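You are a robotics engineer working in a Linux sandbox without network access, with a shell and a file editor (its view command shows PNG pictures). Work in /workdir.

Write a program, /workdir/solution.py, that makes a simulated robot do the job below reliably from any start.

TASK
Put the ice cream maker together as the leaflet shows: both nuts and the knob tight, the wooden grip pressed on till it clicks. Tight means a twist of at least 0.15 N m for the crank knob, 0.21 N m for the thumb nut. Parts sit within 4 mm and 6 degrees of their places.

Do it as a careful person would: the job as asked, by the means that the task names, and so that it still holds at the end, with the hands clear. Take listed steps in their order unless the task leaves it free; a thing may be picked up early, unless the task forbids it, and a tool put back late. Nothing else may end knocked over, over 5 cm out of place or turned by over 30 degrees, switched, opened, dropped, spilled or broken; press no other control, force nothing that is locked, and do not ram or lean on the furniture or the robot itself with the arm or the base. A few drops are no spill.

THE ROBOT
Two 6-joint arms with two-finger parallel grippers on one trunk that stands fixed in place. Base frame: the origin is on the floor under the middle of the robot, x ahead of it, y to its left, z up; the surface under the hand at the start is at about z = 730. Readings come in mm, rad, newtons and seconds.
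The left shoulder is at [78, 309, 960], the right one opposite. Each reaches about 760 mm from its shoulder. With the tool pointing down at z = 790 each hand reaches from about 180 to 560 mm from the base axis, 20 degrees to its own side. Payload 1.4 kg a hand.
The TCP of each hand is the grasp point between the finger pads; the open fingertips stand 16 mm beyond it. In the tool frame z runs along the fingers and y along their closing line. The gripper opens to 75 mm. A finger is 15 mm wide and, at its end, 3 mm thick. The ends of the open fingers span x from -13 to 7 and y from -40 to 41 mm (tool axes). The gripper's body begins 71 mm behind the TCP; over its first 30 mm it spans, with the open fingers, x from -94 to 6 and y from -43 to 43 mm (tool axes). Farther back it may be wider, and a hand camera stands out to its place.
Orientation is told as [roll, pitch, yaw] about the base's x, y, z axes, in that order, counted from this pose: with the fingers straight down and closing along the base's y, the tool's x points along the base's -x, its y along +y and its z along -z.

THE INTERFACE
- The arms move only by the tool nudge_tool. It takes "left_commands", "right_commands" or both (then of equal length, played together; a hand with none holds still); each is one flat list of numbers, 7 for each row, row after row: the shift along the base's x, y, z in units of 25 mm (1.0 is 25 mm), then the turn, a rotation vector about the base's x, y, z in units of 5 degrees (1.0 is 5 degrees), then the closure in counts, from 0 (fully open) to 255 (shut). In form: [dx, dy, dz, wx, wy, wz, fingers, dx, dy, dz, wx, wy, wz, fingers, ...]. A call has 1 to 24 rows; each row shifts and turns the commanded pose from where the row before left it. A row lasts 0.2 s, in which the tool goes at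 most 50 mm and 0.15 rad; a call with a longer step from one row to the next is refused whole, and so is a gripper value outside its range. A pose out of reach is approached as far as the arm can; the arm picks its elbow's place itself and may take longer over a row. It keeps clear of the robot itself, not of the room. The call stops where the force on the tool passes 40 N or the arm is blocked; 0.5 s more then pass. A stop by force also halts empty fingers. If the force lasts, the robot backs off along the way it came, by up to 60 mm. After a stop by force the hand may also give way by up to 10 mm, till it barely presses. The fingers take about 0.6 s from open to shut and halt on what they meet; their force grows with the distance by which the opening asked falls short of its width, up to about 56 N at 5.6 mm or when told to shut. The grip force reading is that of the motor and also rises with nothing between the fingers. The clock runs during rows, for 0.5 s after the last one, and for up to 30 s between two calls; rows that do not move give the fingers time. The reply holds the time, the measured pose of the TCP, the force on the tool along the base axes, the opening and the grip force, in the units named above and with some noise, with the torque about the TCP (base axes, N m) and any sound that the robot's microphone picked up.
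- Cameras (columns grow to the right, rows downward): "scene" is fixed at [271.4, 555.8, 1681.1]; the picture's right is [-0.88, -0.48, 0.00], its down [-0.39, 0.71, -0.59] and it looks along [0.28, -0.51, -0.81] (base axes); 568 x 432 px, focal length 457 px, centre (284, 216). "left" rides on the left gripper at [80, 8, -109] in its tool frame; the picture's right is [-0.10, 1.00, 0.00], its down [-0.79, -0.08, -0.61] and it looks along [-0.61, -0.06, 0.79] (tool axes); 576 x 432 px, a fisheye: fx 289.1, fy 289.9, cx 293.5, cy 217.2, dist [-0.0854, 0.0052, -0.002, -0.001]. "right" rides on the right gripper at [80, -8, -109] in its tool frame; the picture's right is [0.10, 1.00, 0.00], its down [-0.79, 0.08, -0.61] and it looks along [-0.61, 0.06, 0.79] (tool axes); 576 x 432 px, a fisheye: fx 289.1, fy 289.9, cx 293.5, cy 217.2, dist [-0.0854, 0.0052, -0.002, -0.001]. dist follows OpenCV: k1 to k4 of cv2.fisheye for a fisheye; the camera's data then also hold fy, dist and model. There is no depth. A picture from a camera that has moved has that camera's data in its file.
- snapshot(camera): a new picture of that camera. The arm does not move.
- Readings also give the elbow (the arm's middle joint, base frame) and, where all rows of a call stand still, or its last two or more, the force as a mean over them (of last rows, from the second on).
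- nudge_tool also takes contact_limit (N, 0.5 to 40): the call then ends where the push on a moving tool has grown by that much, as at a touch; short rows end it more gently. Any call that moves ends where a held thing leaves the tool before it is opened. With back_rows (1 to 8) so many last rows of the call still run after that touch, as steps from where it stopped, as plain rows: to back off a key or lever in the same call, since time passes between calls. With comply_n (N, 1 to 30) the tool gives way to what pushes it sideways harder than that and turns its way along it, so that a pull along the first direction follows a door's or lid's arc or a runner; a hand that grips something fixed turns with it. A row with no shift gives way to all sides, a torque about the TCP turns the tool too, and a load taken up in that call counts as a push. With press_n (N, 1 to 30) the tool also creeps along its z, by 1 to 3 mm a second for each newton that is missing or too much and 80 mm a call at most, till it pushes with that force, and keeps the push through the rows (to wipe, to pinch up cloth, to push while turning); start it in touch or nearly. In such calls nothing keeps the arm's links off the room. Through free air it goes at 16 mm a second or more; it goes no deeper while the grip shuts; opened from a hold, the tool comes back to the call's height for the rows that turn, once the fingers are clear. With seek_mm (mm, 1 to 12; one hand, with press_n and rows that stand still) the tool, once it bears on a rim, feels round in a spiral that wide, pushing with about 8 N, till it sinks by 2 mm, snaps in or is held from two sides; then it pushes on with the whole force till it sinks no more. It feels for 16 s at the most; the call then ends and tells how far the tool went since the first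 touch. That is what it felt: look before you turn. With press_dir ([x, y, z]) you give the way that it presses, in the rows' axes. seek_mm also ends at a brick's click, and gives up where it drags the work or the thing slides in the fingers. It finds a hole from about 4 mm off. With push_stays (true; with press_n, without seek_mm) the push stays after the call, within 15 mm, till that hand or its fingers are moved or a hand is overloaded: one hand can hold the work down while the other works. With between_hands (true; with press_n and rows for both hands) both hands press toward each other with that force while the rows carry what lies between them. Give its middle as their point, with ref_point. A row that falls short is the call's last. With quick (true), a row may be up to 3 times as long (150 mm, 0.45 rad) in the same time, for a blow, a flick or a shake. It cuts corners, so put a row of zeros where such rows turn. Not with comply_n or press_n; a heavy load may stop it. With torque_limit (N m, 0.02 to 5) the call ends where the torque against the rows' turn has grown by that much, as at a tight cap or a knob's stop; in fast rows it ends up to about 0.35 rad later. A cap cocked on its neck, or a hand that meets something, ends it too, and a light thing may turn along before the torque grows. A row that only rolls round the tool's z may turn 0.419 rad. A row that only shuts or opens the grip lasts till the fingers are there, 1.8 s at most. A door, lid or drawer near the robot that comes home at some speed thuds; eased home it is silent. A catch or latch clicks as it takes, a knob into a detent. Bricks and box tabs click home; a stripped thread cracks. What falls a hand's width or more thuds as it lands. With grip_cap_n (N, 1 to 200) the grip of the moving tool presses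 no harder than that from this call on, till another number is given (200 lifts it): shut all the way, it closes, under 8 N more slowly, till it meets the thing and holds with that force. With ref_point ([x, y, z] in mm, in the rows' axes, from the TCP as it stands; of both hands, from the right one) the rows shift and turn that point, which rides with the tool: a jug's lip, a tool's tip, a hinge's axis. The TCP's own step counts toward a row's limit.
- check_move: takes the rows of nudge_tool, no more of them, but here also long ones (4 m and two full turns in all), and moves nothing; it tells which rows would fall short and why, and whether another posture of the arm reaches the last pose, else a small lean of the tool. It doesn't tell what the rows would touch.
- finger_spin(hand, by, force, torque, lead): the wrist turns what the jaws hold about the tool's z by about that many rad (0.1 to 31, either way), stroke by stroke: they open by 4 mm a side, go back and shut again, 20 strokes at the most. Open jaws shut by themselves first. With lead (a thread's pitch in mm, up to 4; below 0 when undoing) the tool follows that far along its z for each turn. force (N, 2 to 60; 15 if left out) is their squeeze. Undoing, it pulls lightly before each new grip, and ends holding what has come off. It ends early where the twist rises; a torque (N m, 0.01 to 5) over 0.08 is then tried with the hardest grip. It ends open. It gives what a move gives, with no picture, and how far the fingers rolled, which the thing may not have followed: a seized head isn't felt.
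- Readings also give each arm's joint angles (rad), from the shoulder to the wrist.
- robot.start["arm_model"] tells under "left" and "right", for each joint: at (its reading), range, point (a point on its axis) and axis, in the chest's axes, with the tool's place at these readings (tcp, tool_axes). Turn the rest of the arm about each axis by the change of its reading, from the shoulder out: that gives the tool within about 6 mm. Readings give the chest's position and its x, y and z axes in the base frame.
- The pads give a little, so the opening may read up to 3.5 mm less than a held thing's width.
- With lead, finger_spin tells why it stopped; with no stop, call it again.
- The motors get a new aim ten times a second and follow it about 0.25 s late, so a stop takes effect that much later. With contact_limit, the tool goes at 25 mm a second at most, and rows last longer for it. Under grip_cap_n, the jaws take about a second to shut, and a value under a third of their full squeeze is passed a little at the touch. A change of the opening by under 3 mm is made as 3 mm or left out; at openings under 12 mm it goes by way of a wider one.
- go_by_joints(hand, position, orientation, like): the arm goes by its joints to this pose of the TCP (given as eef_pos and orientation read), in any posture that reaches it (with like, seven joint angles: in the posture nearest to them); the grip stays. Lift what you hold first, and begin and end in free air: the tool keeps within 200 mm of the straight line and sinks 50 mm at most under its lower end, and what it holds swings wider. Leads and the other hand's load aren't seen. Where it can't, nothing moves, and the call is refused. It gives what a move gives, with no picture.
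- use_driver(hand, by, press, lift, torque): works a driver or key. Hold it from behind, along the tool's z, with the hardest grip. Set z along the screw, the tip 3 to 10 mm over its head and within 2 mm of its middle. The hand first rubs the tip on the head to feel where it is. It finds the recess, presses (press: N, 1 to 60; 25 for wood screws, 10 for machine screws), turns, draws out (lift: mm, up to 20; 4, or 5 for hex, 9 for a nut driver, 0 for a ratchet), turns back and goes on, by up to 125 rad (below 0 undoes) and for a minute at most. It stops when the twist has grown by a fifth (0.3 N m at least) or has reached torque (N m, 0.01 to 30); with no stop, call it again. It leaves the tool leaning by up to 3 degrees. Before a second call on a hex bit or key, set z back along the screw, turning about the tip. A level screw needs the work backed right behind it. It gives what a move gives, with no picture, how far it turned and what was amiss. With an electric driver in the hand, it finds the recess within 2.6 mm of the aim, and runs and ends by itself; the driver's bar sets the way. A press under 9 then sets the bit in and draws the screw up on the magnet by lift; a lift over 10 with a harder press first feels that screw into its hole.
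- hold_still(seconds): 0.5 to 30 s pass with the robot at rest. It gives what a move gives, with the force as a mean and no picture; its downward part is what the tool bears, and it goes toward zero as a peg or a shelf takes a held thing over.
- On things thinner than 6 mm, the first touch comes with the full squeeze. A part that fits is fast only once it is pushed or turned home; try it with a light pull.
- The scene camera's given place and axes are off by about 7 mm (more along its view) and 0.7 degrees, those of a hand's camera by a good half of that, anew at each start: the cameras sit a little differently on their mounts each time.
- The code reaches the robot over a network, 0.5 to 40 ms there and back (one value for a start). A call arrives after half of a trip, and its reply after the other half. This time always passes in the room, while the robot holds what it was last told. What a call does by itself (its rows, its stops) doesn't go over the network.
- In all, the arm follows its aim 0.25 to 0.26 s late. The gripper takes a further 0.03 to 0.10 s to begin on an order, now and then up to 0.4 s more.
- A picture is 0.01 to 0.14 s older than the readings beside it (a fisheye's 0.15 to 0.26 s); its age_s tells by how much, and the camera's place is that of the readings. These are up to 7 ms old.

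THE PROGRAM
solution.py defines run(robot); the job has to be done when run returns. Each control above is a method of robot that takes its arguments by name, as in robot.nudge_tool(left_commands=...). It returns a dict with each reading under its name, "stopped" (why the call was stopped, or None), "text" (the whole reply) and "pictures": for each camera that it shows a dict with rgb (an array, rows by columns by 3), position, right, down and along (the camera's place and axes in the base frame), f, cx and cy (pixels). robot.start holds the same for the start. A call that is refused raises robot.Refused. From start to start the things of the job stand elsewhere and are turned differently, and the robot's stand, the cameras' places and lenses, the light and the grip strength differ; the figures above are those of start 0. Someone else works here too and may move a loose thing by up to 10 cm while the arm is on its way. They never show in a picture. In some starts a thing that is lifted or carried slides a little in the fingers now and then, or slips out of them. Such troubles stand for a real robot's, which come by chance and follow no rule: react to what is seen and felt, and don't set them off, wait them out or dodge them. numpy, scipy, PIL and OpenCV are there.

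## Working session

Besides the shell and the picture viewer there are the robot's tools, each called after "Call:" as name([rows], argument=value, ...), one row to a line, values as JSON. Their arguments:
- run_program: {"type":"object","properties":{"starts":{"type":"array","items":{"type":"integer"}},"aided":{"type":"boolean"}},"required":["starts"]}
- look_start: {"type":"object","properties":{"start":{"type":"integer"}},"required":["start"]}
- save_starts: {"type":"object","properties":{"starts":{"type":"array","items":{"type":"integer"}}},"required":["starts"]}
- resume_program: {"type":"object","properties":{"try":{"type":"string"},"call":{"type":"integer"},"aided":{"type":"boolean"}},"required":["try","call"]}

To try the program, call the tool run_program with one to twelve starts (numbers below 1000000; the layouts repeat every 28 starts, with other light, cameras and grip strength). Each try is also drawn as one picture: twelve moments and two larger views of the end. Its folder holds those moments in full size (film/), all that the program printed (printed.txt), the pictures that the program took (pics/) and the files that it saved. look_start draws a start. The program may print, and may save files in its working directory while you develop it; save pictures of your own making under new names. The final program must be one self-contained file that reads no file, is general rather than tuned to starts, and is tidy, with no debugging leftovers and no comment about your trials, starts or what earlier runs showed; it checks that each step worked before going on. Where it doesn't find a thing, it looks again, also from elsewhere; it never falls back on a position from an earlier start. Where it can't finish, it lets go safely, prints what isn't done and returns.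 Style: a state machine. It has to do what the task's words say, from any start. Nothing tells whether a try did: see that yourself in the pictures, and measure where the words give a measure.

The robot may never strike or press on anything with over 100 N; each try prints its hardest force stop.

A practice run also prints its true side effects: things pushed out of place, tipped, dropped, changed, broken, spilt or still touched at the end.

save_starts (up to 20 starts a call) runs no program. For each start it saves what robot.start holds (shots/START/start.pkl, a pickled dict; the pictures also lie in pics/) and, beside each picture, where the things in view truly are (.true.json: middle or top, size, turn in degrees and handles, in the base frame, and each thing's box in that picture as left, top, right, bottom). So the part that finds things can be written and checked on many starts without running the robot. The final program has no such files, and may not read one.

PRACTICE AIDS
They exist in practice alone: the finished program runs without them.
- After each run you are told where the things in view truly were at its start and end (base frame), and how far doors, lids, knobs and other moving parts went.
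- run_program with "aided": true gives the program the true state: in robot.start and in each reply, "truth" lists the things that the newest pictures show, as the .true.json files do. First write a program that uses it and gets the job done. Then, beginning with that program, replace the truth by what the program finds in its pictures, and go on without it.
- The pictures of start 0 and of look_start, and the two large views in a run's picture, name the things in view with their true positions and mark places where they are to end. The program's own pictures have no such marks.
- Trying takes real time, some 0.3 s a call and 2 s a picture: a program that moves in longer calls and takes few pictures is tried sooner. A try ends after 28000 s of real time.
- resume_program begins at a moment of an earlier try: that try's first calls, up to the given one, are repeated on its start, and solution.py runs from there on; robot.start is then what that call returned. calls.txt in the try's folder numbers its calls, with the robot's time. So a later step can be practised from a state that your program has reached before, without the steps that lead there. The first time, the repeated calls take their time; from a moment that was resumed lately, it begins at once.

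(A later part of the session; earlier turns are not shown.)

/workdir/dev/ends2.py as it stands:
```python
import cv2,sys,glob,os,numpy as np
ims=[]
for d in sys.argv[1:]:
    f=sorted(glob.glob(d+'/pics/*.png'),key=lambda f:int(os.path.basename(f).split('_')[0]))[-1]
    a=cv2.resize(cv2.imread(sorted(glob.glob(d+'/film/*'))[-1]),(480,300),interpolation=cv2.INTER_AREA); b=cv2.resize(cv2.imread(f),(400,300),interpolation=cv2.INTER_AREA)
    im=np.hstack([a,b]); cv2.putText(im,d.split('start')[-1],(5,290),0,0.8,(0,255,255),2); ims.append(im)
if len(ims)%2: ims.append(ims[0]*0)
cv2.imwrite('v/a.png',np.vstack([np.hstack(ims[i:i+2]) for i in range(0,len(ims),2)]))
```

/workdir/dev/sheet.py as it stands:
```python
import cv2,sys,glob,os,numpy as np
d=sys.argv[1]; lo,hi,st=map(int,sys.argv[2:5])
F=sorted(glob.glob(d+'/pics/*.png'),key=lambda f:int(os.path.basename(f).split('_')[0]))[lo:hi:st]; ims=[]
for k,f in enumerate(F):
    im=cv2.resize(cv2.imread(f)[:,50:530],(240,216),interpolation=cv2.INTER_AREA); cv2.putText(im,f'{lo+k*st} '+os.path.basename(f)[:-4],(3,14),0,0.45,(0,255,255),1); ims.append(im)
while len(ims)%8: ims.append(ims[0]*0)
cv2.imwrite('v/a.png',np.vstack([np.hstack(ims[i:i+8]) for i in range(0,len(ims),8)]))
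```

View /workdir/v/a.png

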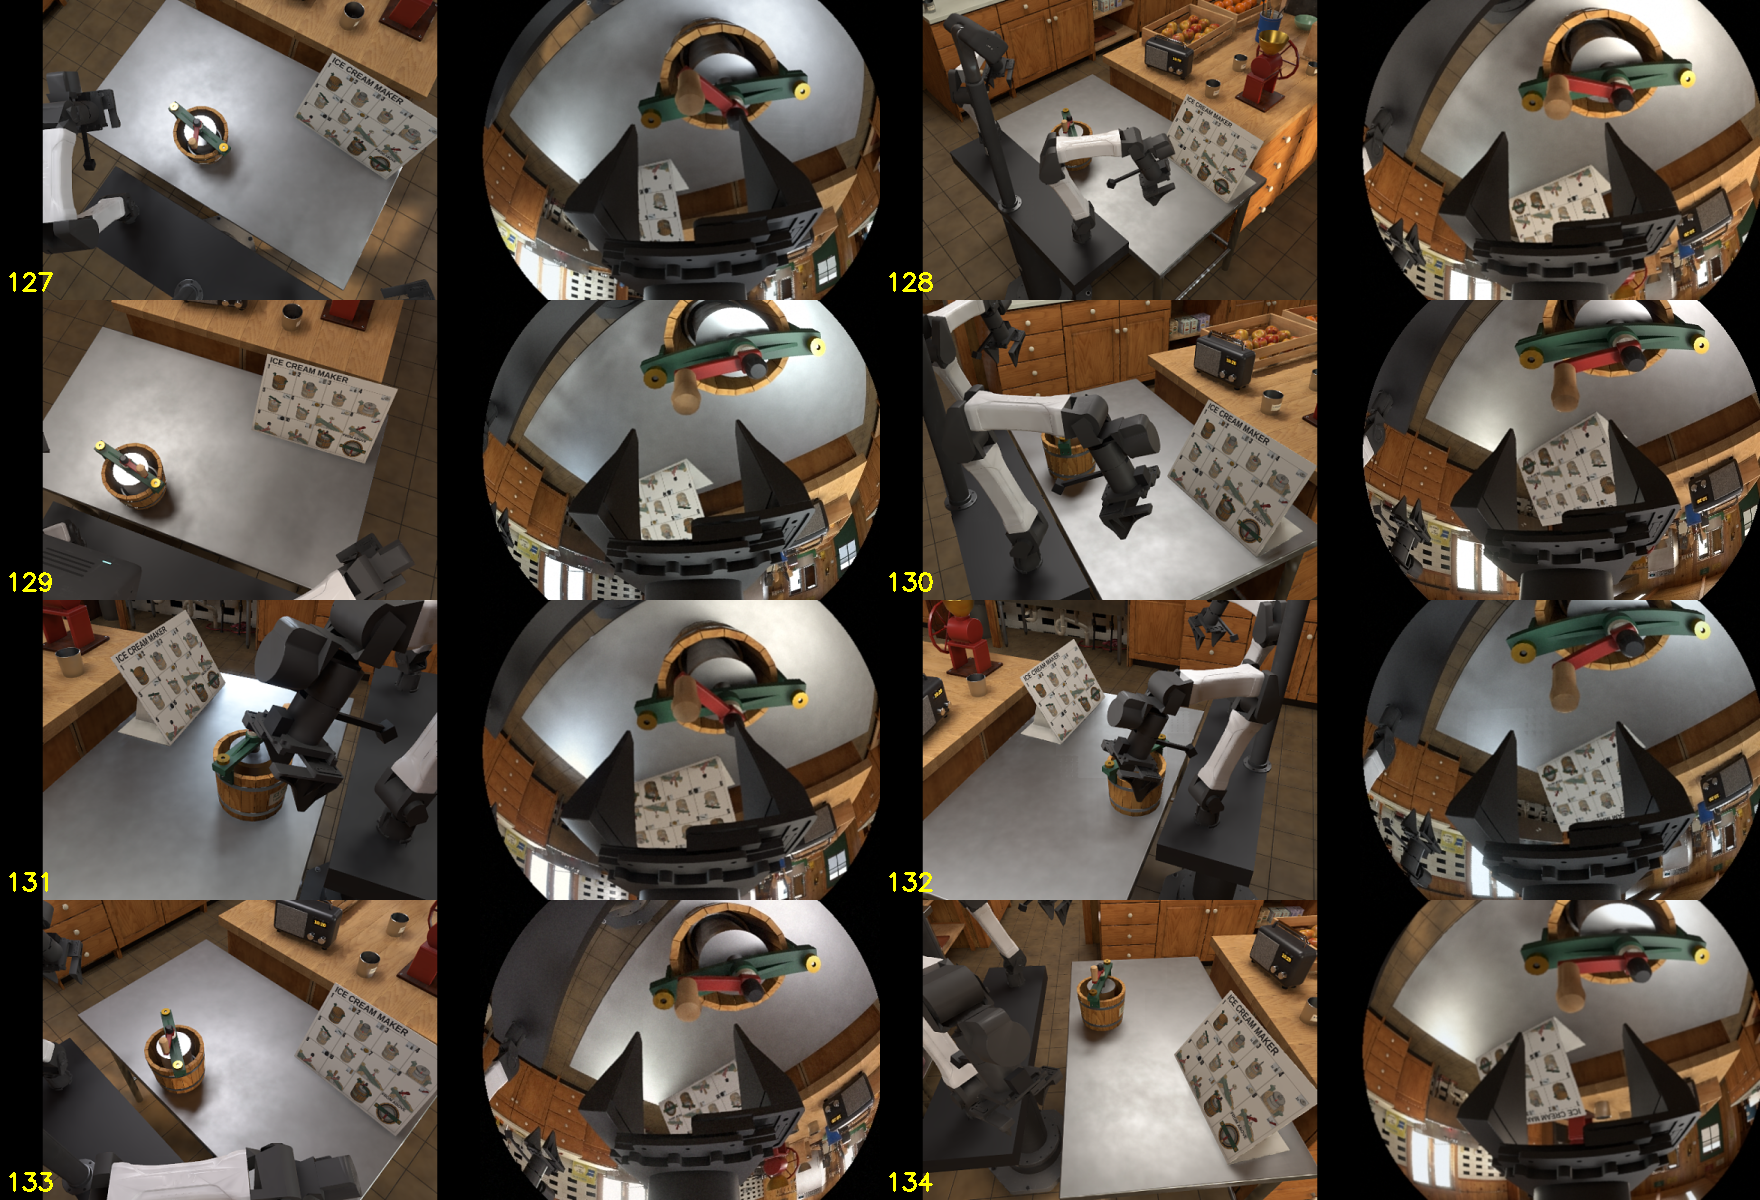

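```bash
cd /workdir && n=$(ls runs/062_start133/pics/*.png | wc -l); echo $n; python3 dev/sheet.py runs/062_start133 $((n-60)) $((n-12)) 1
```

```text
173
```

View /workdir/v/a.png

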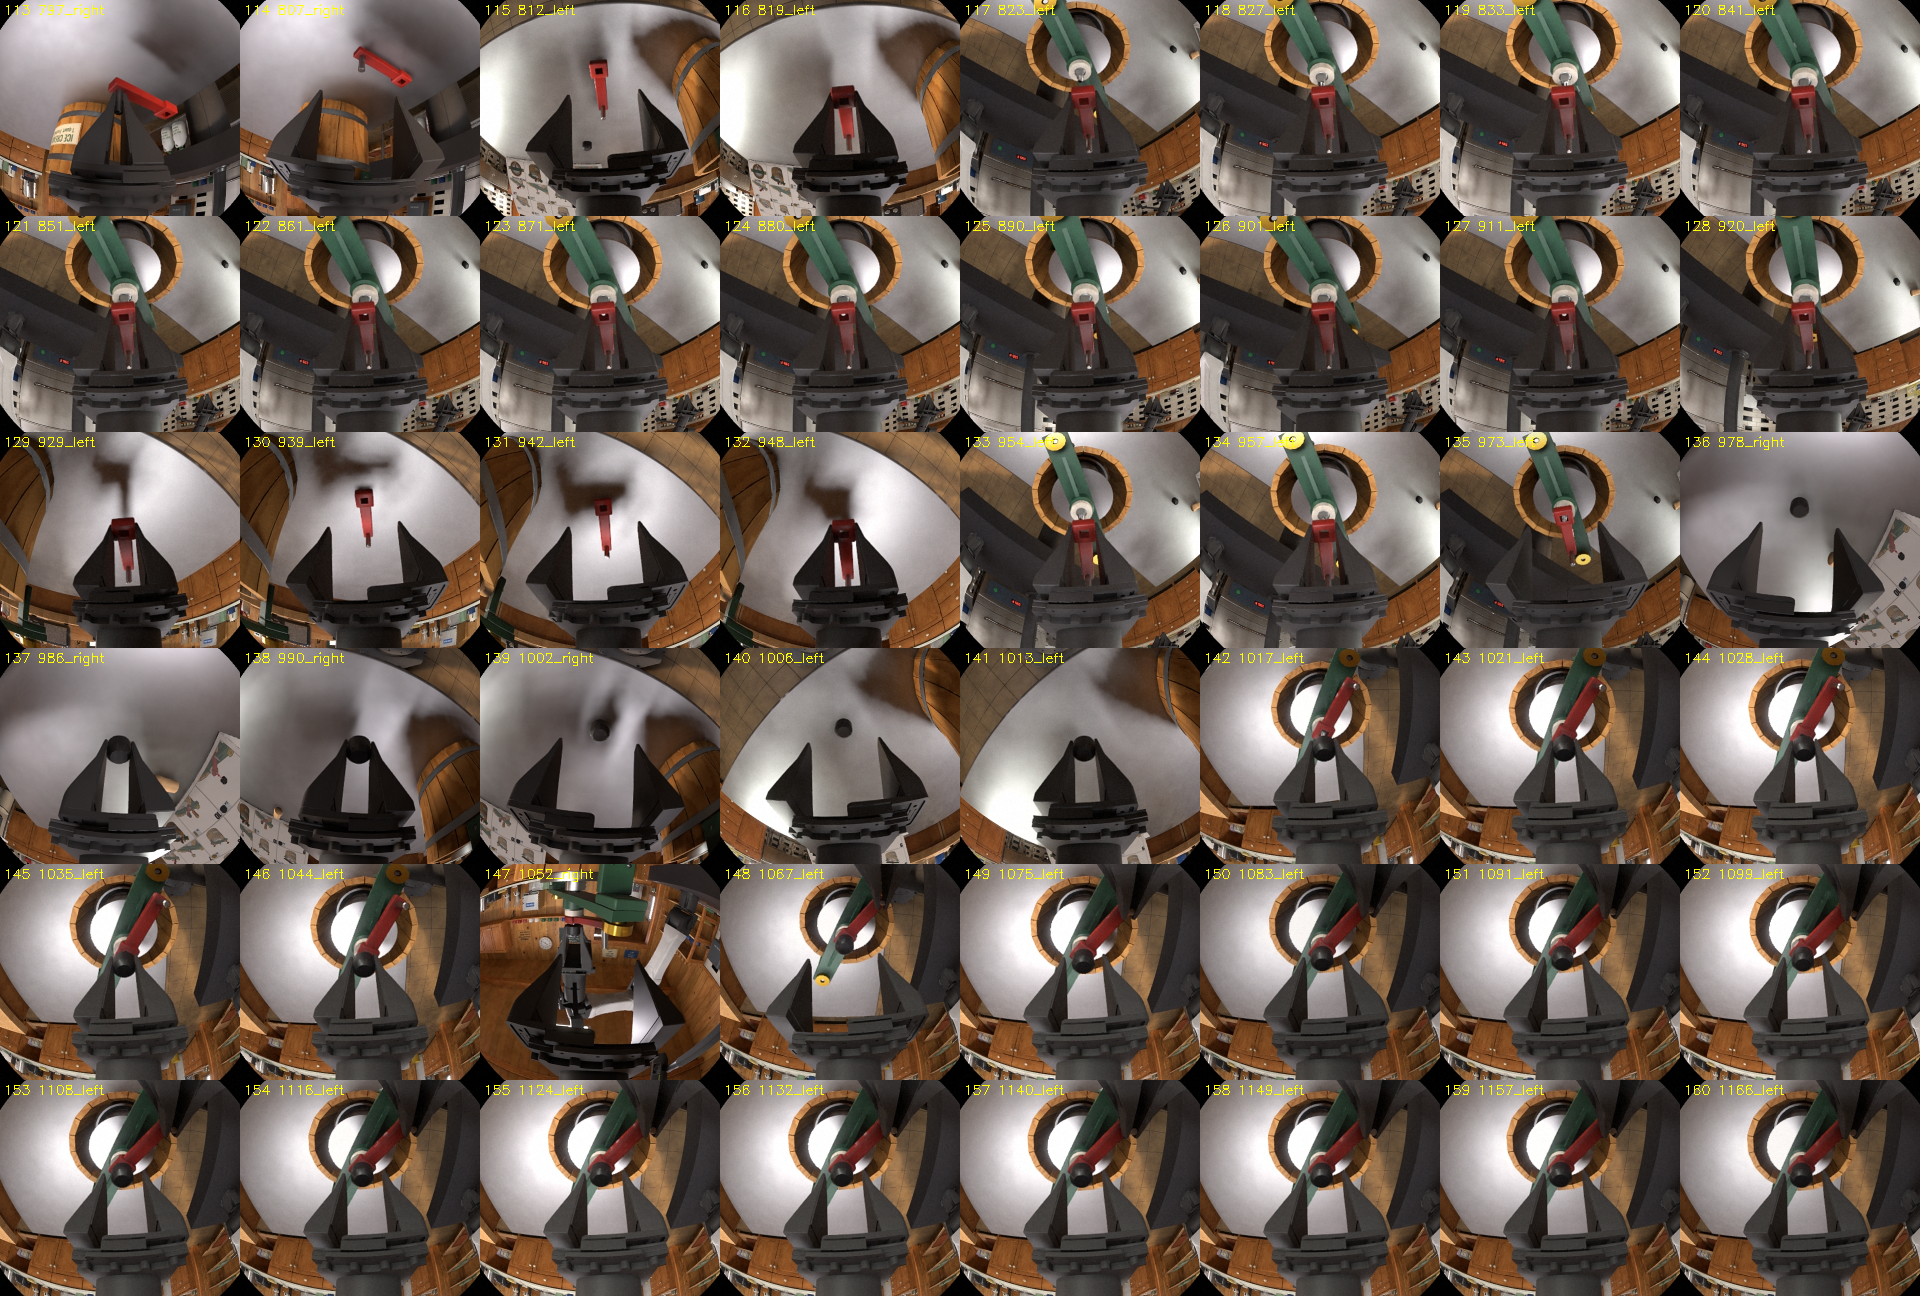

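Call:
run_program(starts=[135,136,137,138,139,140], aided=false)

```text
start 135: the program ran to its end; ended at 1720 s after 1051 calls; force stops 0; side effects: none; picture: runs/063_start135/film.png
truly, at the start (base frame, mm): wooden tub middle [641.0, 241.0, 830.0], turned -120.0 degrees; cream can middle [305.0, 160.0, 802.0], turned 145.0 degrees; dasher middle [379.0, 307.0, 842.0], turned 145.0 degrees; can lid middle [312.0, 496.0, 744.0], turned 83.0 degrees; top frame middle [568.0, -295.0, 744.0], turned 67.0 degrees; white bushing middle [598.0, 32.0, 734.0], turned -37.0 degrees; crank middle [506.0, -15.0, 748.0], turned -74.0 degrees; thumb nut middle [419.0, 73.0, 737.0], turned -140.0 degrees; thumb nut middle [399.0, -356.0, 737.0], turned 34.0 degrees; crank knob middle [308.0, -165.0, 739.0], turned 42.0 degrees; wooden grip middle [428.0, -27.0, 742.0], turned -157.0 degrees
truly, at the end (base frame, mm): wooden tub middle [391.0, 253.0, 830.0], turned -97.0 degrees; cream can middle [392.0, 252.0, 814.0], turned -180.0 degrees; can lid middle [391.0, 253.0, 893.0], turned 105.0 degrees; top frame middle [392.0, 253.0, 925.0], turned 83.0 degrees; white bushing middle [392.0, 252.0, 943.0], turned -17.0 degrees; crank middle [366.0, 228.0, 966.0], turned -137.0 degrees; thumb nut middle [405.0, 360.0, 928.0], turned -166.0 degrees; thumb nut middle [377.0, 145.0, 928.0], turned -141.0 degrees; crank knob middle [392.0, 252.0, 970.0], turned -75.0 degrees; wooden grip middle [339.0, 203.0, 985.0], turned -122.0 degrees
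The thumb nut is tight with 0.40 N m.
The thumb nut is tight with 0.40 N m.
The knob is tight with 0.30 N m.

start 136: the program ran to its end; ended at 1808 s after 1079 calls; force stops 0; side effects: none; picture: runs/063_start136/film.png
truly, at the start (base frame, mm): wooden tub middle [538.0, 81.0, 830.0], turned -102.0 degrees; cream can middle [333.0, 148.0, 802.0], turned -46.0 degrees; dasher middle [522.0, 371.0, 842.0], turned -144.0 degrees; can lid middle [325.0, 362.0, 744.0], turned 150.0 degrees; top frame middle [572.0, -200.0, 744.0], turned 85.0 degrees; white bushing middle [445.0, -96.0, 734.0], turned 32.0 degrees; crank middle [274.0, -400.0, 748.0], turned 48.0 degrees; thumb nut middle [375.0, -207.0, 737.0], turned 141.0 degrees; thumb nut middle [440.0, -204.0, 737.0], turned 95.0 degrees; crank knob middle [271.0, -161.0, 739.0], turned -54.0 degrees; wooden grip middle [389.0, -340.0, 742.0], turned 47.0 degrees
truly, at the end (base frame, mm): wooden tub middle [375.0, 144.0, 830.0], turned -116.0 degrees; cream can middle [375.0, 143.0, 814.0], turned -56.0 degrees; can lid middle [375.0, 144.0, 893.0], turned 22.0 degrees; top frame middle [375.0, 144.0, 925.0], turned 64.0 degrees; white bushing middle [375.0, 143.0, 943.0], turned 49.0 degrees; crank middle [369.0, 109.0, 966.0], turned -100.0 degrees; thumb nut middle [423.0, 241.0, 928.0], turned -66.0 degrees; thumb nut middle [328.0, 47.0, 928.0], turned -160.0 degrees; crank knob middle [375.0, 144.0, 970.0], turned -27.0 degrees; wooden grip middle [363.0, 73.0, 985.0], turned 178.0 degrees
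Setback: the can is not where it was.
The thumb nut is tight with 0.35 N m.
The thumb nut is tight with 0.40 N m.
The knob is tight with 0.30 N m.

start 137: the program ran to its end; ended at 1760 s after 1087 calls; force stops 0; side effects: none; picture: runs/063_start137/film.png
truly, at the start (base frame, mm): wooden tub middle [539.0, 132.0, 830.0], turned -172.0 degrees; cream can middle [310.0, 383.0, 802.0], turned -51.0 degrees; dasher middle [487.0, 441.0, 842.0], turned -174.0 degrees; can lid middle [327.0, 81.0, 744.0], turned 178.0 degrees; top frame middle [514.0, -291.0, 744.0], turned -11.0 degrees; white bushing middle [519.0, -171.0, 734.0], turned -89.0 degrees; crank middle [432.0, -190.0, 748.0], turned 153.0 degrees; thumb nut middle [275.0, -42.0, 737.0], turned -43.0 degrees; thumb nut middle [387.0, -82.0, 737.0], turned -145.0 degrees; crank knob middle [333.0, -95.0, 739.0], turned 36.0 degrees; wooden grip middle [307.0, -239.0, 742.0], turned -64.0 degrees
truly, at the end (base frame, mm): wooden tub middle [335.0, 184.0, 830.0], turned -110.0 degrees; cream can middle [335.0, 183.0, 814.0], turned -85.0 degrees; can lid middle [334.0, 183.0, 893.0], turned -122.0 degrees; top frame middle [334.0, 183.0, 925.0], turned 71.0 degrees; white bushing middle [334.0, 183.0, 943.0], turned -33.0 degrees; crank middle [311.0, 157.0, 966.0], turned -131.0 degrees; thumb nut middle [371.0, 285.0, 928.0], turned 112.0 degrees; thumb nut middle [298.0, 82.0, 928.0], turned -133.0 degrees; crank knob middle [334.0, 183.0, 970.0], turned 110.0 degrees; wooden grip middle [287.0, 129.0, 985.0], turned -161.0 degrees
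Setback: the right arm did not get through (stopped in row 7 (right hand): the held thing left the tool; the commanded pose is now the measured one).
The thumb nut is tight with 0.33 N m.
The thumb nut is tight with 0.34 N m.
The knob is tight with 0.33 N m.

start 138: the program ran to its end; ended at 1757 s after 1061 calls; force stops 0; side effects: none; picture: runs/063_start138/film.png
truly, at the start (base frame, mm): wooden tub middle [619.0, 130.0, 830.0], turned 107.0 degrees; cream can middle [384.0, 226.0, 802.0], turned -23.0 degrees; dasher middle [588.0, 416.0, 842.0], turned 7.0 degrees; can lid middle [380.0, 456.0, 744.0], turned 57.0 degrees; top frame middle [534.0, -295.0, 744.0], turned -98.0 degrees; white bushing middle [433.0, -190.0, 734.0], turned -13.0 degrees; crank middle [352.0, -326.0, 748.0], turned -108.0 degrees; thumb nut middle [588.0, -132.0, 737.0], turned 161.0 degrees; thumb nut middle [424.0, -64.0, 737.0], turned -130.0 degrees; crank knob middle [475.0, -455.0, 739.0], turned -162.0 degrees; wooden grip middle [358.0, -112.0, 742.0], turned 107.0 degrees
truly, at the end (base frame, mm): wooden tub middle [365.0, 139.0, 830.0], turned 62.0 degrees; cream can middle [366.0, 140.0, 814.0], turned -29.0 degrees; can lid middle [366.0, 140.0, 893.0], turned 44.0 degrees; top frame middle [366.0, 140.0, 925.0], turned -118.0 degrees; white bushing middle [366.0, 140.0, 943.0], turned 46.0 degrees; crank middle [345.0, 112.0, 966.0], turned -127.0 degrees; thumb nut middle [416.0, 234.0, 928.0], turned 28.0 degrees; thumb nut middle [315.0, 44.0, 928.0], turned -112.0 degrees; crank knob middle [366.0, 140.0, 970.0], turned 59.0 degrees; wooden grip middle [323.0, 83.0, 985.0], turned -161.0 degrees
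The thumb nut is tight with 0.33 N m.
The thumb nut is tight with 0.33 N m.
The knob is tight with 0.28 N m.

start 139: the program ran to its end; ended at 1916 s after 1171 calls; force stops 0; side effects: none; picture: runs/063_start139/film.png
truly, at the start (base frame, mm): wooden tub middle [573.0, 52.0, 830.0], turned 8.0 degrees; cream can middle [423.0, 242.0, 802.0], turned -20.0 degrees; dasher middle [711.0, 231.0, 842.0], turned 90.0 degrees; can lid middle [465.0, 448.0, 744.0], turned -77.0 degrees; top frame middle [649.0, -207.0, 744.0], turned 75.0 degrees; white bushing middle [502.0, -95.0, 734.0], turned -164.0 degrees; crank middle [407.0, -111.0, 748.0], turned -143.0 degrees; thumb nut middle [390.0, 5.0, 737.0], turned -4.0 degrees; thumb nut middle [388.0, -281.0, 737.0], turned 138.0 degrees; crank knob middle [566.0, -317.0, 739.0], turned -146.0 degrees; wooden grip middle [454.0, -186.0, 742.0], turned -6.0 degrees
truly, at the end (base frame, mm): wooden tub middle [397.0, 191.0, 830.0], turned 72.0 degrees; cream can middle [396.0, 192.0, 814.0], turned -39.0 degrees; can lid middle [396.0, 192.0, 893.0], turned -65.0 degrees; top frame middle [396.0, 192.0, 925.0], turned 72.0 degrees; white bushing middle [397.0, 192.0, 943.0], turned -136.0 degrees; crank middle [364.0, 180.0, 966.0], turned -160.0 degrees; thumb nut middle [431.0, 294.0, 928.0], turned 109.0 degrees; thumb nut middle [363.0, 89.0, 928.0], turned -97.0 degrees; crank knob middle [397.0, 192.0, 970.0], turned 4.0 degrees; wooden grip middle [329.0, 167.0, 985.0], turned -157.0 degrees
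truly, parts that move: radio tuning knob turns from 0 (shut) to 270 (open) degrees: 0 at the start, 0 to 0 on the way, 0 at the end; radio volume knob turns from 0 (shut) to 270 (open) degrees: 0 at the start, 0 to 0 on the way, 0 at the end
The thumb nut is tight with 0.37 N m.
The thumb nut is tight with 0.36 N m.
Setback: the left arm did not get through (stopped in row 10 (left hand): the held thing left the tool; the commanded pose is now the measured one).
The knob is tight with 0.29 N m.

start 140: the program ran to its end; ended at 1699 s after 1022 calls; force stops 0; side effects: none; picture: runs/063_start140/film.png
truly, at the start (base frame, mm): wooden tub middle [705.0, 93.0, 830.0], turned -177.0 degrees; cream can middle [479.0, 166.0, 802.0], turned -29.0 degrees; dasher middle [763.0, 300.0, 842.0], turned 144.0 degrees; can lid middle [457.0, 338.0, 744.0], turned 45.0 degrees; top frame middle [622.0, -325.0, 744.0], turned -126.0 degrees; white bushing middle [374.0, 75.0, 734.0], turned -45.0 degrees; crank middle [443.0, -212.0, 748.0], turned -79.0 degrees; thumb nut middle [441.0, 50.0, 737.0], turned 52.0 degrees; thumb nut middle [503.0, -407.0, 737.0], turned 172.0 degrees; crank knob middle [339.0, -199.0, 739.0], turned -111.0 degrees; wooden grip middle [462.0, -54.0, 742.0], turned 128.0 degrees
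truly, at the end (base frame, mm): wooden tub middle [394.0, 283.0, 830.0], turned -71.0 degrees; cream can middle [393.0, 283.0, 814.0], turned 14.0 degrees; can lid middle [393.0, 283.0, 893.0], turned 13.0 degrees; top frame middle [394.0, 283.0, 925.0], turned -71.0 degrees; white bushing middle [393.0, 283.0, 943.0], turned -17.0 degrees; crank middle [395.0, 248.0, 966.0], turned -86.0 degrees; thumb nut middle [359.0, 386.0, 928.0], turned -162.0 degrees; thumb nut middle [429.0, 181.0, 928.0], turned -57.0 degrees; crank knob middle [393.0, 283.0, 970.0], turned 0.0 degrees; wooden grip middle [398.0, 211.0, 985.0], turned -161.0 degrees
truly, parts that move: radio volume knob turns from 0 (shut) to 270 (open) degrees: 0 at the start, 0 to 0 on the way, 0 at the end; radio tuning knob turns from 0 (shut) to 270 (open) degrees: 0 at the start, 0 to 0 on the way, 0 at the end
The thumb nut is tight with 0.44 N m.
The thumb nut is tight with 0.45 N m.
The knob is tight with 0.33 N m.
```

```bash
cd /workdir && cmp solution.py runs/063_start140/solution.py && cmp solution.py runs/061_start147/solution.py && echo same && ls runs | tail -8 && python3 dev/ends2.py runs/063_start*
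```

```text
same
062_start133
062_start134
063_start135
063_start136
063_start137
063_start138
063_start139
063_start140
```

View /workdir/v/a.png

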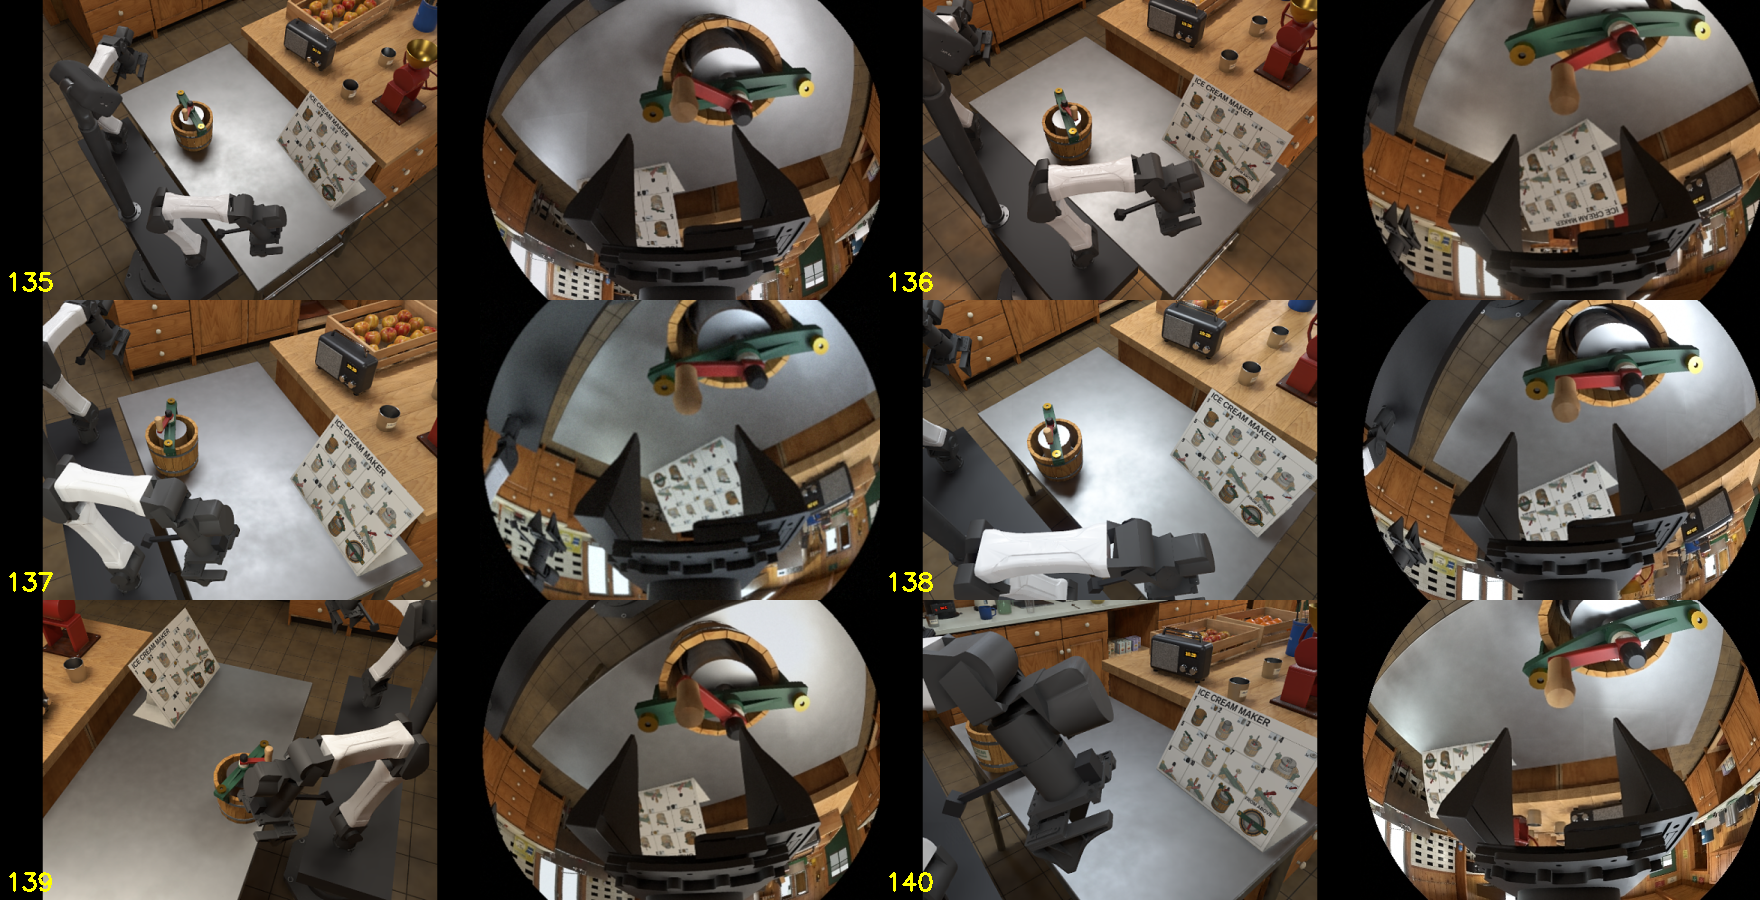

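Call:
run_program(starts=[141,142,143,144,145,146], aided=false)

```text
start 141: the program ran to its end; ended at 1474 s after 887 calls; force stops 0; side effects: none; picture: runs/064_start141/film.png
truly, at the start (base frame, mm): wooden tub middle [386.0, 239.0, 830.0], turned -88.0 degrees; cream can middle [428.0, 446.0, 802.0], turned 165.0 degrees; dasher middle [706.0, 438.0, 842.0], turned -7.0 degrees; can lid middle [394.0, 655.0, 744.0], turned -6.0 degrees; top frame middle [541.0, -122.0, 744.0], turned 87.0 degrees; white bushing middle [368.0, -225.0, 734.0], turned -146.0 degrees; crank middle [403.0, -30.0, 748.0], turned 123.0 degrees; thumb nut middle [631.0, 299.0, 737.0], turned 93.0 degrees; thumb nut middle [330.0, -37.0, 737.0], turned -127.0 degrees; crank knob middle [331.0, -170.0, 739.0], turned -72.0 degrees; wooden grip middle [474.0, -43.0, 742.0], turned -89.0 degrees
truly, at the end (base frame, mm): wooden tub middle [386.0, 239.0, 830.0], turned -88.0 degrees; cream can middle [386.0, 239.0, 814.0], turned 133.0 degrees; can lid middle [386.0, 239.0, 893.0], turned -111.0 degrees; top frame middle [386.0, 239.0, 925.0], turned 92.0 degrees; white bushing middle [386.0, 239.0, 943.0], turned -100.0 degrees; crank middle [353.0, 230.0, 966.0], turned -165.0 degrees; thumb nut middle [389.0, 131.0, 928.0], turned -172.0 degrees; thumb nut middle [383.0, 347.0, 928.0], turned 40.0 degrees; crank knob middle [386.0, 240.0, 970.0], turned 27.0 degrees; wooden grip middle [317.0, 221.0, 985.0], turned -152.0 degrees
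truly, parts that move: radio volume knob turns from 0 (shut) to 270 (open) degrees: 0 at the start, 0 to 0 on the way, 0 at the end; radio tuning knob turns from 0 (shut) to 270 (open) degrees: 0 at the start, 0 to 0 on the way, 0 at the end
The thumb nut is tight with 0.38 N m.
The thumb nut is tight with 0.34 N m.
The knob is tight with 0.32 N m.

start 142: the program ran to its end; ended at 1712 s after 1055 calls; force stops 0; side effects: none; picture: runs/064_start142/film.png
truly, at the start (base frame, mm): wooden tub middle [537.0, 237.0, 830.0], turned 100.0 degrees; cream can middle [319.0, 215.0, 802.0], turned -81.0 degrees; dasher middle [551.0, 471.0, 842.0], turned 153.0 degrees; can lid middle [316.0, 394.0, 744.0], turned -65.0 degrees; top frame middle [535.0, -185.0, 744.0], turned -96.0 degrees; white bushing middle [557.0, 37.0, 734.0], turned -13.0 degrees; crank middle [617.0, -175.0, 748.0], turned 62.0 degrees; thumb nut middle [306.0, 48.0, 737.0], turned -93.0 degrees; thumb nut middle [321.0, -228.0, 737.0], turned -152.0 degrees; crank knob middle [362.0, 8.0, 739.0], turned -100.0 degrees; wooden grip middle [439.0, -49.0, 742.0], turned 104.0 degrees
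truly, at the end (base frame, mm): wooden tub middle [410.0, 215.0, 830.0], turned 76.0 degrees; cream can middle [409.0, 214.0, 814.0], turned -77.0 degrees; can lid middle [409.0, 214.0, 893.0], turned 151.0 degrees; top frame middle [410.0, 215.0, 925.0], turned -104.0 degrees; white bushing middle [410.0, 214.0, 943.0], turned 5.0 degrees; crank middle [378.0, 199.0, 966.0], turned -155.0 degrees; thumb nut middle [384.0, 110.0, 928.0], turned -64.0 degrees; thumb nut middle [435.0, 320.0, 928.0], turned 29.0 degrees; crank knob middle [409.0, 214.0, 970.0], turned 18.0 degrees; wooden grip middle [344.0, 184.0, 985.0], turned -141.0 degrees
The thumb nut is tight with 0.34 N m.
The thumb nut is tight with 0.34 N m.
The knob is tight with 0.34 N m.

start 143: the program ran to its end; ended at 1756 s after 1063 calls; force stops 0; side effects: none; picture: runs/064_start143/film.png
truly, at the start (base frame, mm): wooden tub middle [628.0, 211.0, 830.0], turned -158.0 degrees; cream can middle [343.0, 174.0, 802.0], turned -5.0 degrees; dasher middle [619.0, 456.0, 842.0], turned 20.0 degrees; can lid middle [370.0, 385.0, 744.0], turned -14.0 degrees; top frame middle [513.0, -241.0, 744.0], turned 97.0 degrees; white bushing middle [326.0, -115.0, 734.0], turned 37.0 degrees; crank middle [348.0, 52.0, 748.0], turned 69.0 degrees; thumb nut middle [418.0, -207.0, 737.0], turned 68.0 degrees; thumb nut middle [442.0, -22.0, 737.0], turned -72.0 degrees; crank knob middle [288.0, 55.0, 739.0], turned 99.0 degrees; wooden grip middle [423.0, -320.0, 742.0], turned -4.0 degrees
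truly, at the end (base frame, mm): wooden tub middle [371.0, 265.0, 830.0], turned -100.0 degrees; cream can middle [372.0, 266.0, 814.0], turned 14.0 degrees; can lid middle [371.0, 265.0, 893.0], turned -70.0 degrees; top frame middle [371.0, 265.0, 925.0], turned 79.0 degrees; white bushing middle [372.0, 266.0, 943.0], turned 85.0 degrees; crank middle [338.0, 256.0, 966.0], turned -163.0 degrees; thumb nut middle [391.0, 371.0, 928.0], turned -174.0 degrees; thumb nut middle [352.0, 159.0, 928.0], turned -30.0 degrees; crank knob middle [372.0, 266.0, 970.0], turned -120.0 degrees; wooden grip middle [303.0, 245.0, 985.0], turned -162.0 degrees
The thumb nut is tight with 0.36 N m.
The thumb nut is tight with 0.34 N m.
The knob is tight with 0.26 N m.

start 144: the program ran to its end; ended at 1832 s after 1116 calls; force stops 0; side effects: none; picture: runs/064_start144/film.png
truly, at the start (base frame, mm): wooden tub middle [547.0, 87.0, 830.0], turned 9.0 degrees; cream can middle [245.0, 162.0, 802.0], turned -22.0 degrees; dasher middle [489.0, 288.0, 842.0], turned 128.0 degrees; can lid middle [317.0, 10.0, 744.0], turned 112.0 degrees; top frame middle [378.0, -248.0, 744.0], turned -83.0 degrees; white bushing middle [529.0, -261.0, 734.0], turned -84.0 degrees; crank middle [297.0, -139.0, 748.0], turned -80.0 degrees; thumb nut middle [262.0, -275.0, 737.0], turned 138.0 degrees; thumb nut middle [331.0, -416.0, 737.0], turned 91.0 degrees; crank knob middle [209.0, -265.0, 739.0], turned -35.0 degrees; wooden grip middle [413.0, -524.0, 742.0], turned -32.0 degrees
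truly, at the end (base frame, mm): wooden tub middle [335.0, 162.0, 830.0], turned 62.0 degrees; cream can middle [334.0, 163.0, 814.0], turned -5.0 degrees; can lid middle [334.0, 163.0, 893.0], turned 69.0 degrees; top frame middle [335.0, 163.0, 925.0], turned -117.0 degrees; white bushing middle [335.0, 163.0, 943.0], turned -34.0 degrees; crank middle [301.0, 153.0, 966.0], turned -164.0 degrees; thumb nut middle [385.0, 258.0, 928.0], turned -170.0 degrees; thumb nut middle [285.0, 67.0, 928.0], turned -149.0 degrees; crank knob middle [335.0, 163.0, 970.0], turned 95.0 degrees; wooden grip middle [265.0, 143.0, 985.0], turned -45.0 degrees
The thumb nut is tight with 0.40 N m.
The thumb nut is tight with 0.36 N m.
The knob is tight with 0.29 N m.

start 145: the program ran to its end; ended at 1706 s after 1040 calls; force stops 0; side effects: none; picture: runs/064_start145/film.png
truly, at the start (base frame, mm): wooden tub middle [529.0, 177.0, 830.0], turned 107.0 degrees; cream can middle [310.0, 203.0, 802.0], turned 17.0 degrees; dasher middle [428.0, 406.0, 842.0], turned -169.0 degrees; can lid middle [283.0, 436.0, 744.0], turned -74.0 degrees; top frame middle [434.0, -390.0, 744.0], turned 171.0 degrees; white bushing middle [259.0, 84.0, 734.0], turned 89.0 degrees; crank middle [325.0, -195.0, 748.0], turned -119.0 degrees; thumb nut middle [518.0, -72.0, 737.0], turned 43.0 degrees; thumb nut middle [465.0, -319.0, 737.0], turned -6.0 degrees; crank knob middle [367.0, -14.0, 739.0], turned -49.0 degrees; wooden grip middle [304.0, -290.0, 742.0], turned -30.0 degrees
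truly, at the end (base frame, mm): wooden tub middle [416.0, 202.0, 830.0], turned 75.0 degrees; cream can middle [417.0, 202.0, 814.0], turned 0.0 degrees; can lid middle [417.0, 201.0, 893.0], turned -41.0 degrees; top frame middle [417.0, 201.0, 925.0], turned 75.0 degrees; white bushing middle [417.0, 202.0, 943.0], turned 152.0 degrees; crank middle [400.0, 171.0, 966.0], turned -119.0 degrees; thumb nut middle [388.0, 97.0, 928.0], turned 85.0 degrees; thumb nut middle [443.0, 306.0, 928.0], turned -152.0 degrees; crank knob middle [417.0, 202.0, 970.0], turned 80.0 degrees; wooden grip middle [382.0, 139.0, 985.0], turned -91.0 degrees
The thumb nut is tight with 0.33 N m.
The thumb nut is tight with 0.37 N m.
The knob is tight with 0.32 N m.

start 146: the program ran to its end; ended at 1645 s after 981 calls; force stops 0; side effects: none; picture: runs/064_start146/film.png
truly, at the start (base frame, mm): wooden tub middle [531.0, 171.0, 830.0], turned 89.0 degrees; cream can middle [347.0, 187.0, 802.0], turned -61.0 degrees; dasher middle [419.0, 382.0, 842.0], turned 6.0 degrees; can lid middle [349.0, 594.0, 744.0], turned 87.0 degrees; top frame middle [465.0, -81.0, 744.0], turned 163.0 degrees; white bushing middle [422.0, -246.0, 734.0], turned -169.0 degrees; crank middle [318.0, -208.0, 748.0], turned -85.0 degrees; thumb nut middle [434.0, -338.0, 737.0], turned 165.0 degrees; thumb nut middle [264.0, -27.0, 737.0], turned 123.0 degrees; crank knob middle [323.0, 79.0, 739.0], turned -39.0 degrees; wooden grip middle [491.0, -249.0, 742.0], turned 45.0 degrees
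truly, at the end (base frame, mm): wooden tub middle [350.0, 146.0, 830.0], turned 62.0 degrees; cream can middle [350.0, 146.0, 814.0], turned -53.0 degrees; can lid middle [349.0, 145.0, 893.0], turned 6.0 degrees; top frame middle [349.0, 146.0, 925.0], turned -118.0 degrees; white bushing middle [349.0, 145.0, 943.0], turned -109.0 degrees; crank middle [327.0, 119.0, 966.0], turned -131.0 degrees; thumb nut middle [299.0, 51.0, 928.0], turned -78.0 degrees; thumb nut middle [401.0, 241.0, 928.0], turned -81.0 degrees; crank knob middle [349.0, 145.0, 970.0], turned 153.0 degrees; wooden grip middle [302.0, 91.0, 985.0], turned -60.0 degrees
The thumb nut is tight with 0.40 N m.
The thumb nut is tight with 0.33 N m.
The knob is tight with 0.29 N m.
```

```bash
cd /workdir && python3 dev/ends2.py runs/064_start*; for d in runs/06[1-4]_start*; do cmp -s solution.py $d/solution.py || echo DIFF $d; done; ls -d runs/06[1-4]_start* | wc -l
echo "slips:"; grep -c "left the tool\|slipped\|has slid" runs/06[1-4]_start*/printed.txt | grep -v ':0'
echo "moved:"; grep -c "not where it was" runs/06[1-4]_start*/printed.txt | grep -v ':0'
echo "reach:"; grep -c "arm's reach" runs/06[1-4]_start*/printed.txt | grep -v ':0'
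echo "not done:"; grep -l "Not done" runs/06[1-4]_start*/printed.txt
cat runs/06[1-4]_start*/printed.txt | grep tight | awk '{k=$2; v=$(NF-2); if(!(k in lo)||v<lo[k])lo[k]=v; if(v>hi[k])hi[k]=v; n[k]++} END{for(k in n)print k,n[k],lo[k],hi[k]}'
echo "leftovers:"; grep -nE "\bopen\(|pickle|imread|imwrite|np\.load|truth|TODO|debug|/workdir" solution.py; head -32 solution.py
```

```text
28
slips:
runs/061_start147/printed.txt:1
runs/062_start127/printed.txt:1
runs/062_start131/printed.txt:2
runs/062_start134/printed.txt:3
runs/063_start137/printed.txt:1
runs/063_start139/printed.txt:1
moved:
runs/061_start120/printed.txt:1
runs/061_start122/printed.txt:1
runs/061_start123/printed.txt:1
runs/061_start124/printed.txt:1
runs/062_start128/printed.txt:1
runs/062_start132/printed.txt:1
runs/063_start136/printed.txt:1
reach:
runs/061_start126/printed.txt:1
runs/062_start133/printed.txt:1
not done:
thumb 56 0.33 0.45
knob 28 0.24 0.36
leftovers:
"""Puts the ice cream maker together as its leaflet shows.

The arms first calibrate themselves from the pictures of their hand cameras.
A state machine then fits one part after another. Each part is found in the
pictures, measured again in the fingers and checked in its place.

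Units are mm, rad, N and s. A pose is a 4 x 4 matrix in the base frame.
"""
import itertools
from contextlib import suppress
from copy import copy
from dataclasses import dataclass, field, replace
from enum import Enum, auto
from functools import cached_property, lru_cache

import cv2
import numpy as np
from scipy import ndimage, sparse
from scipy.linalg import block_diag
from scipy.sparse.csgraph import connected_components, dijkstra
from scipy.spatial import cKDTree
from scipy.spatial.transform import Rotation

TABLE = 730.0
UP = np.array([0.0, 0.0, 1.0])
DEG = np.pi / 180


class Setback(Exception):
    """A step did not work out."""
```

View /workdir/v/a.png

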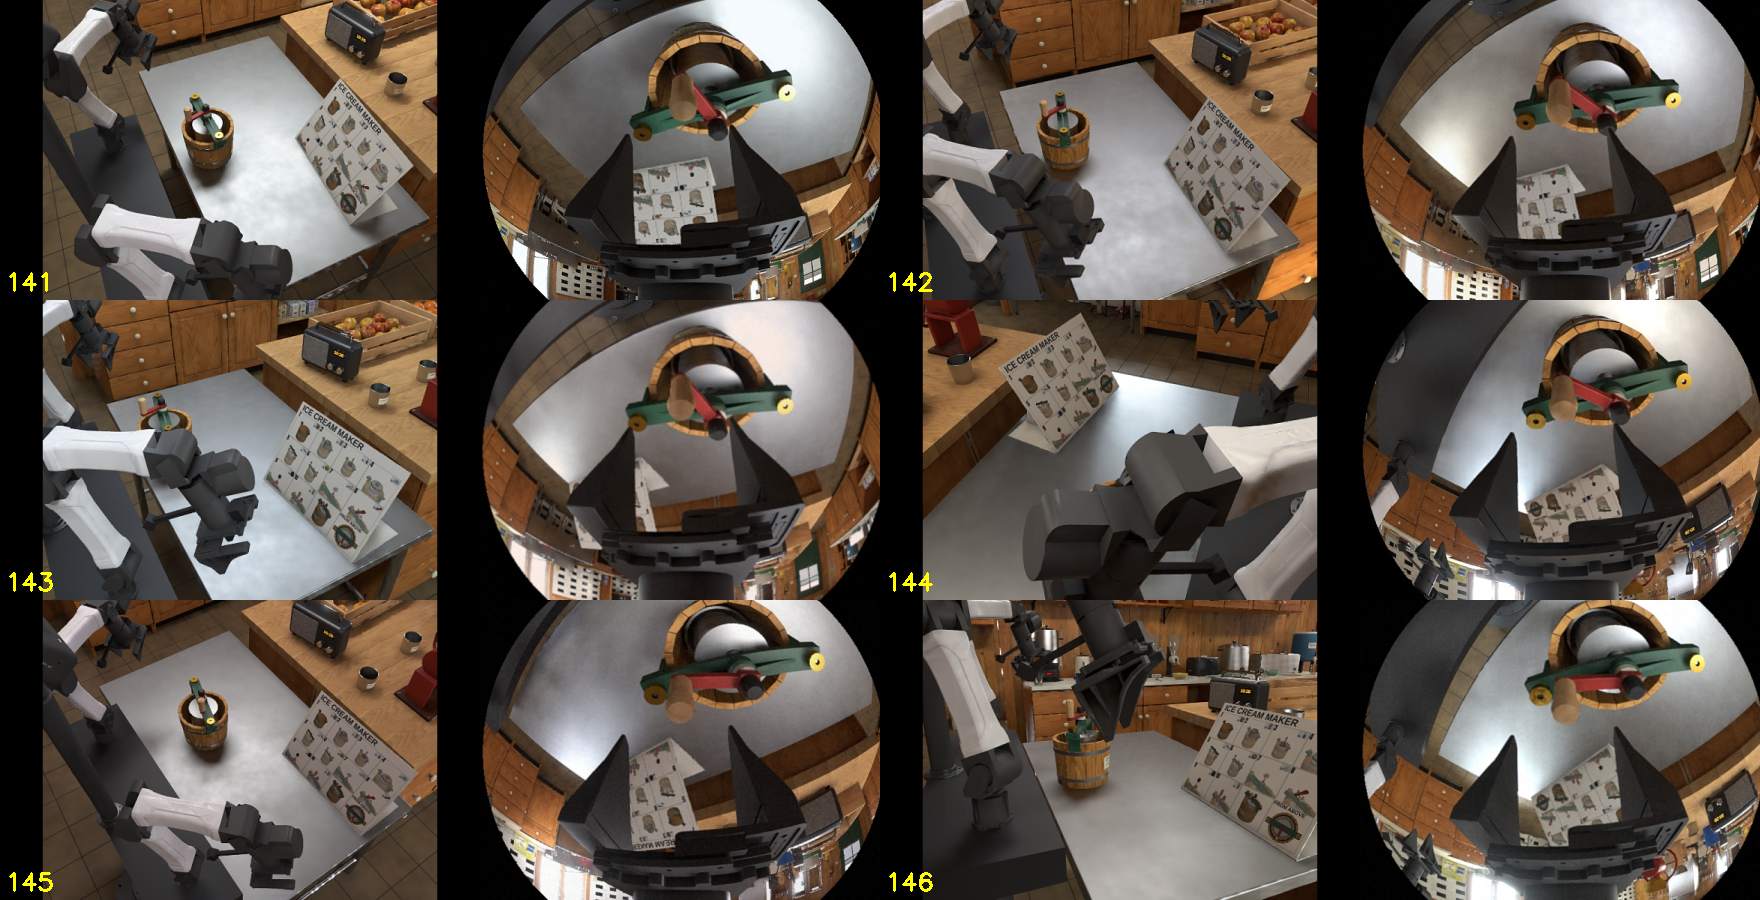

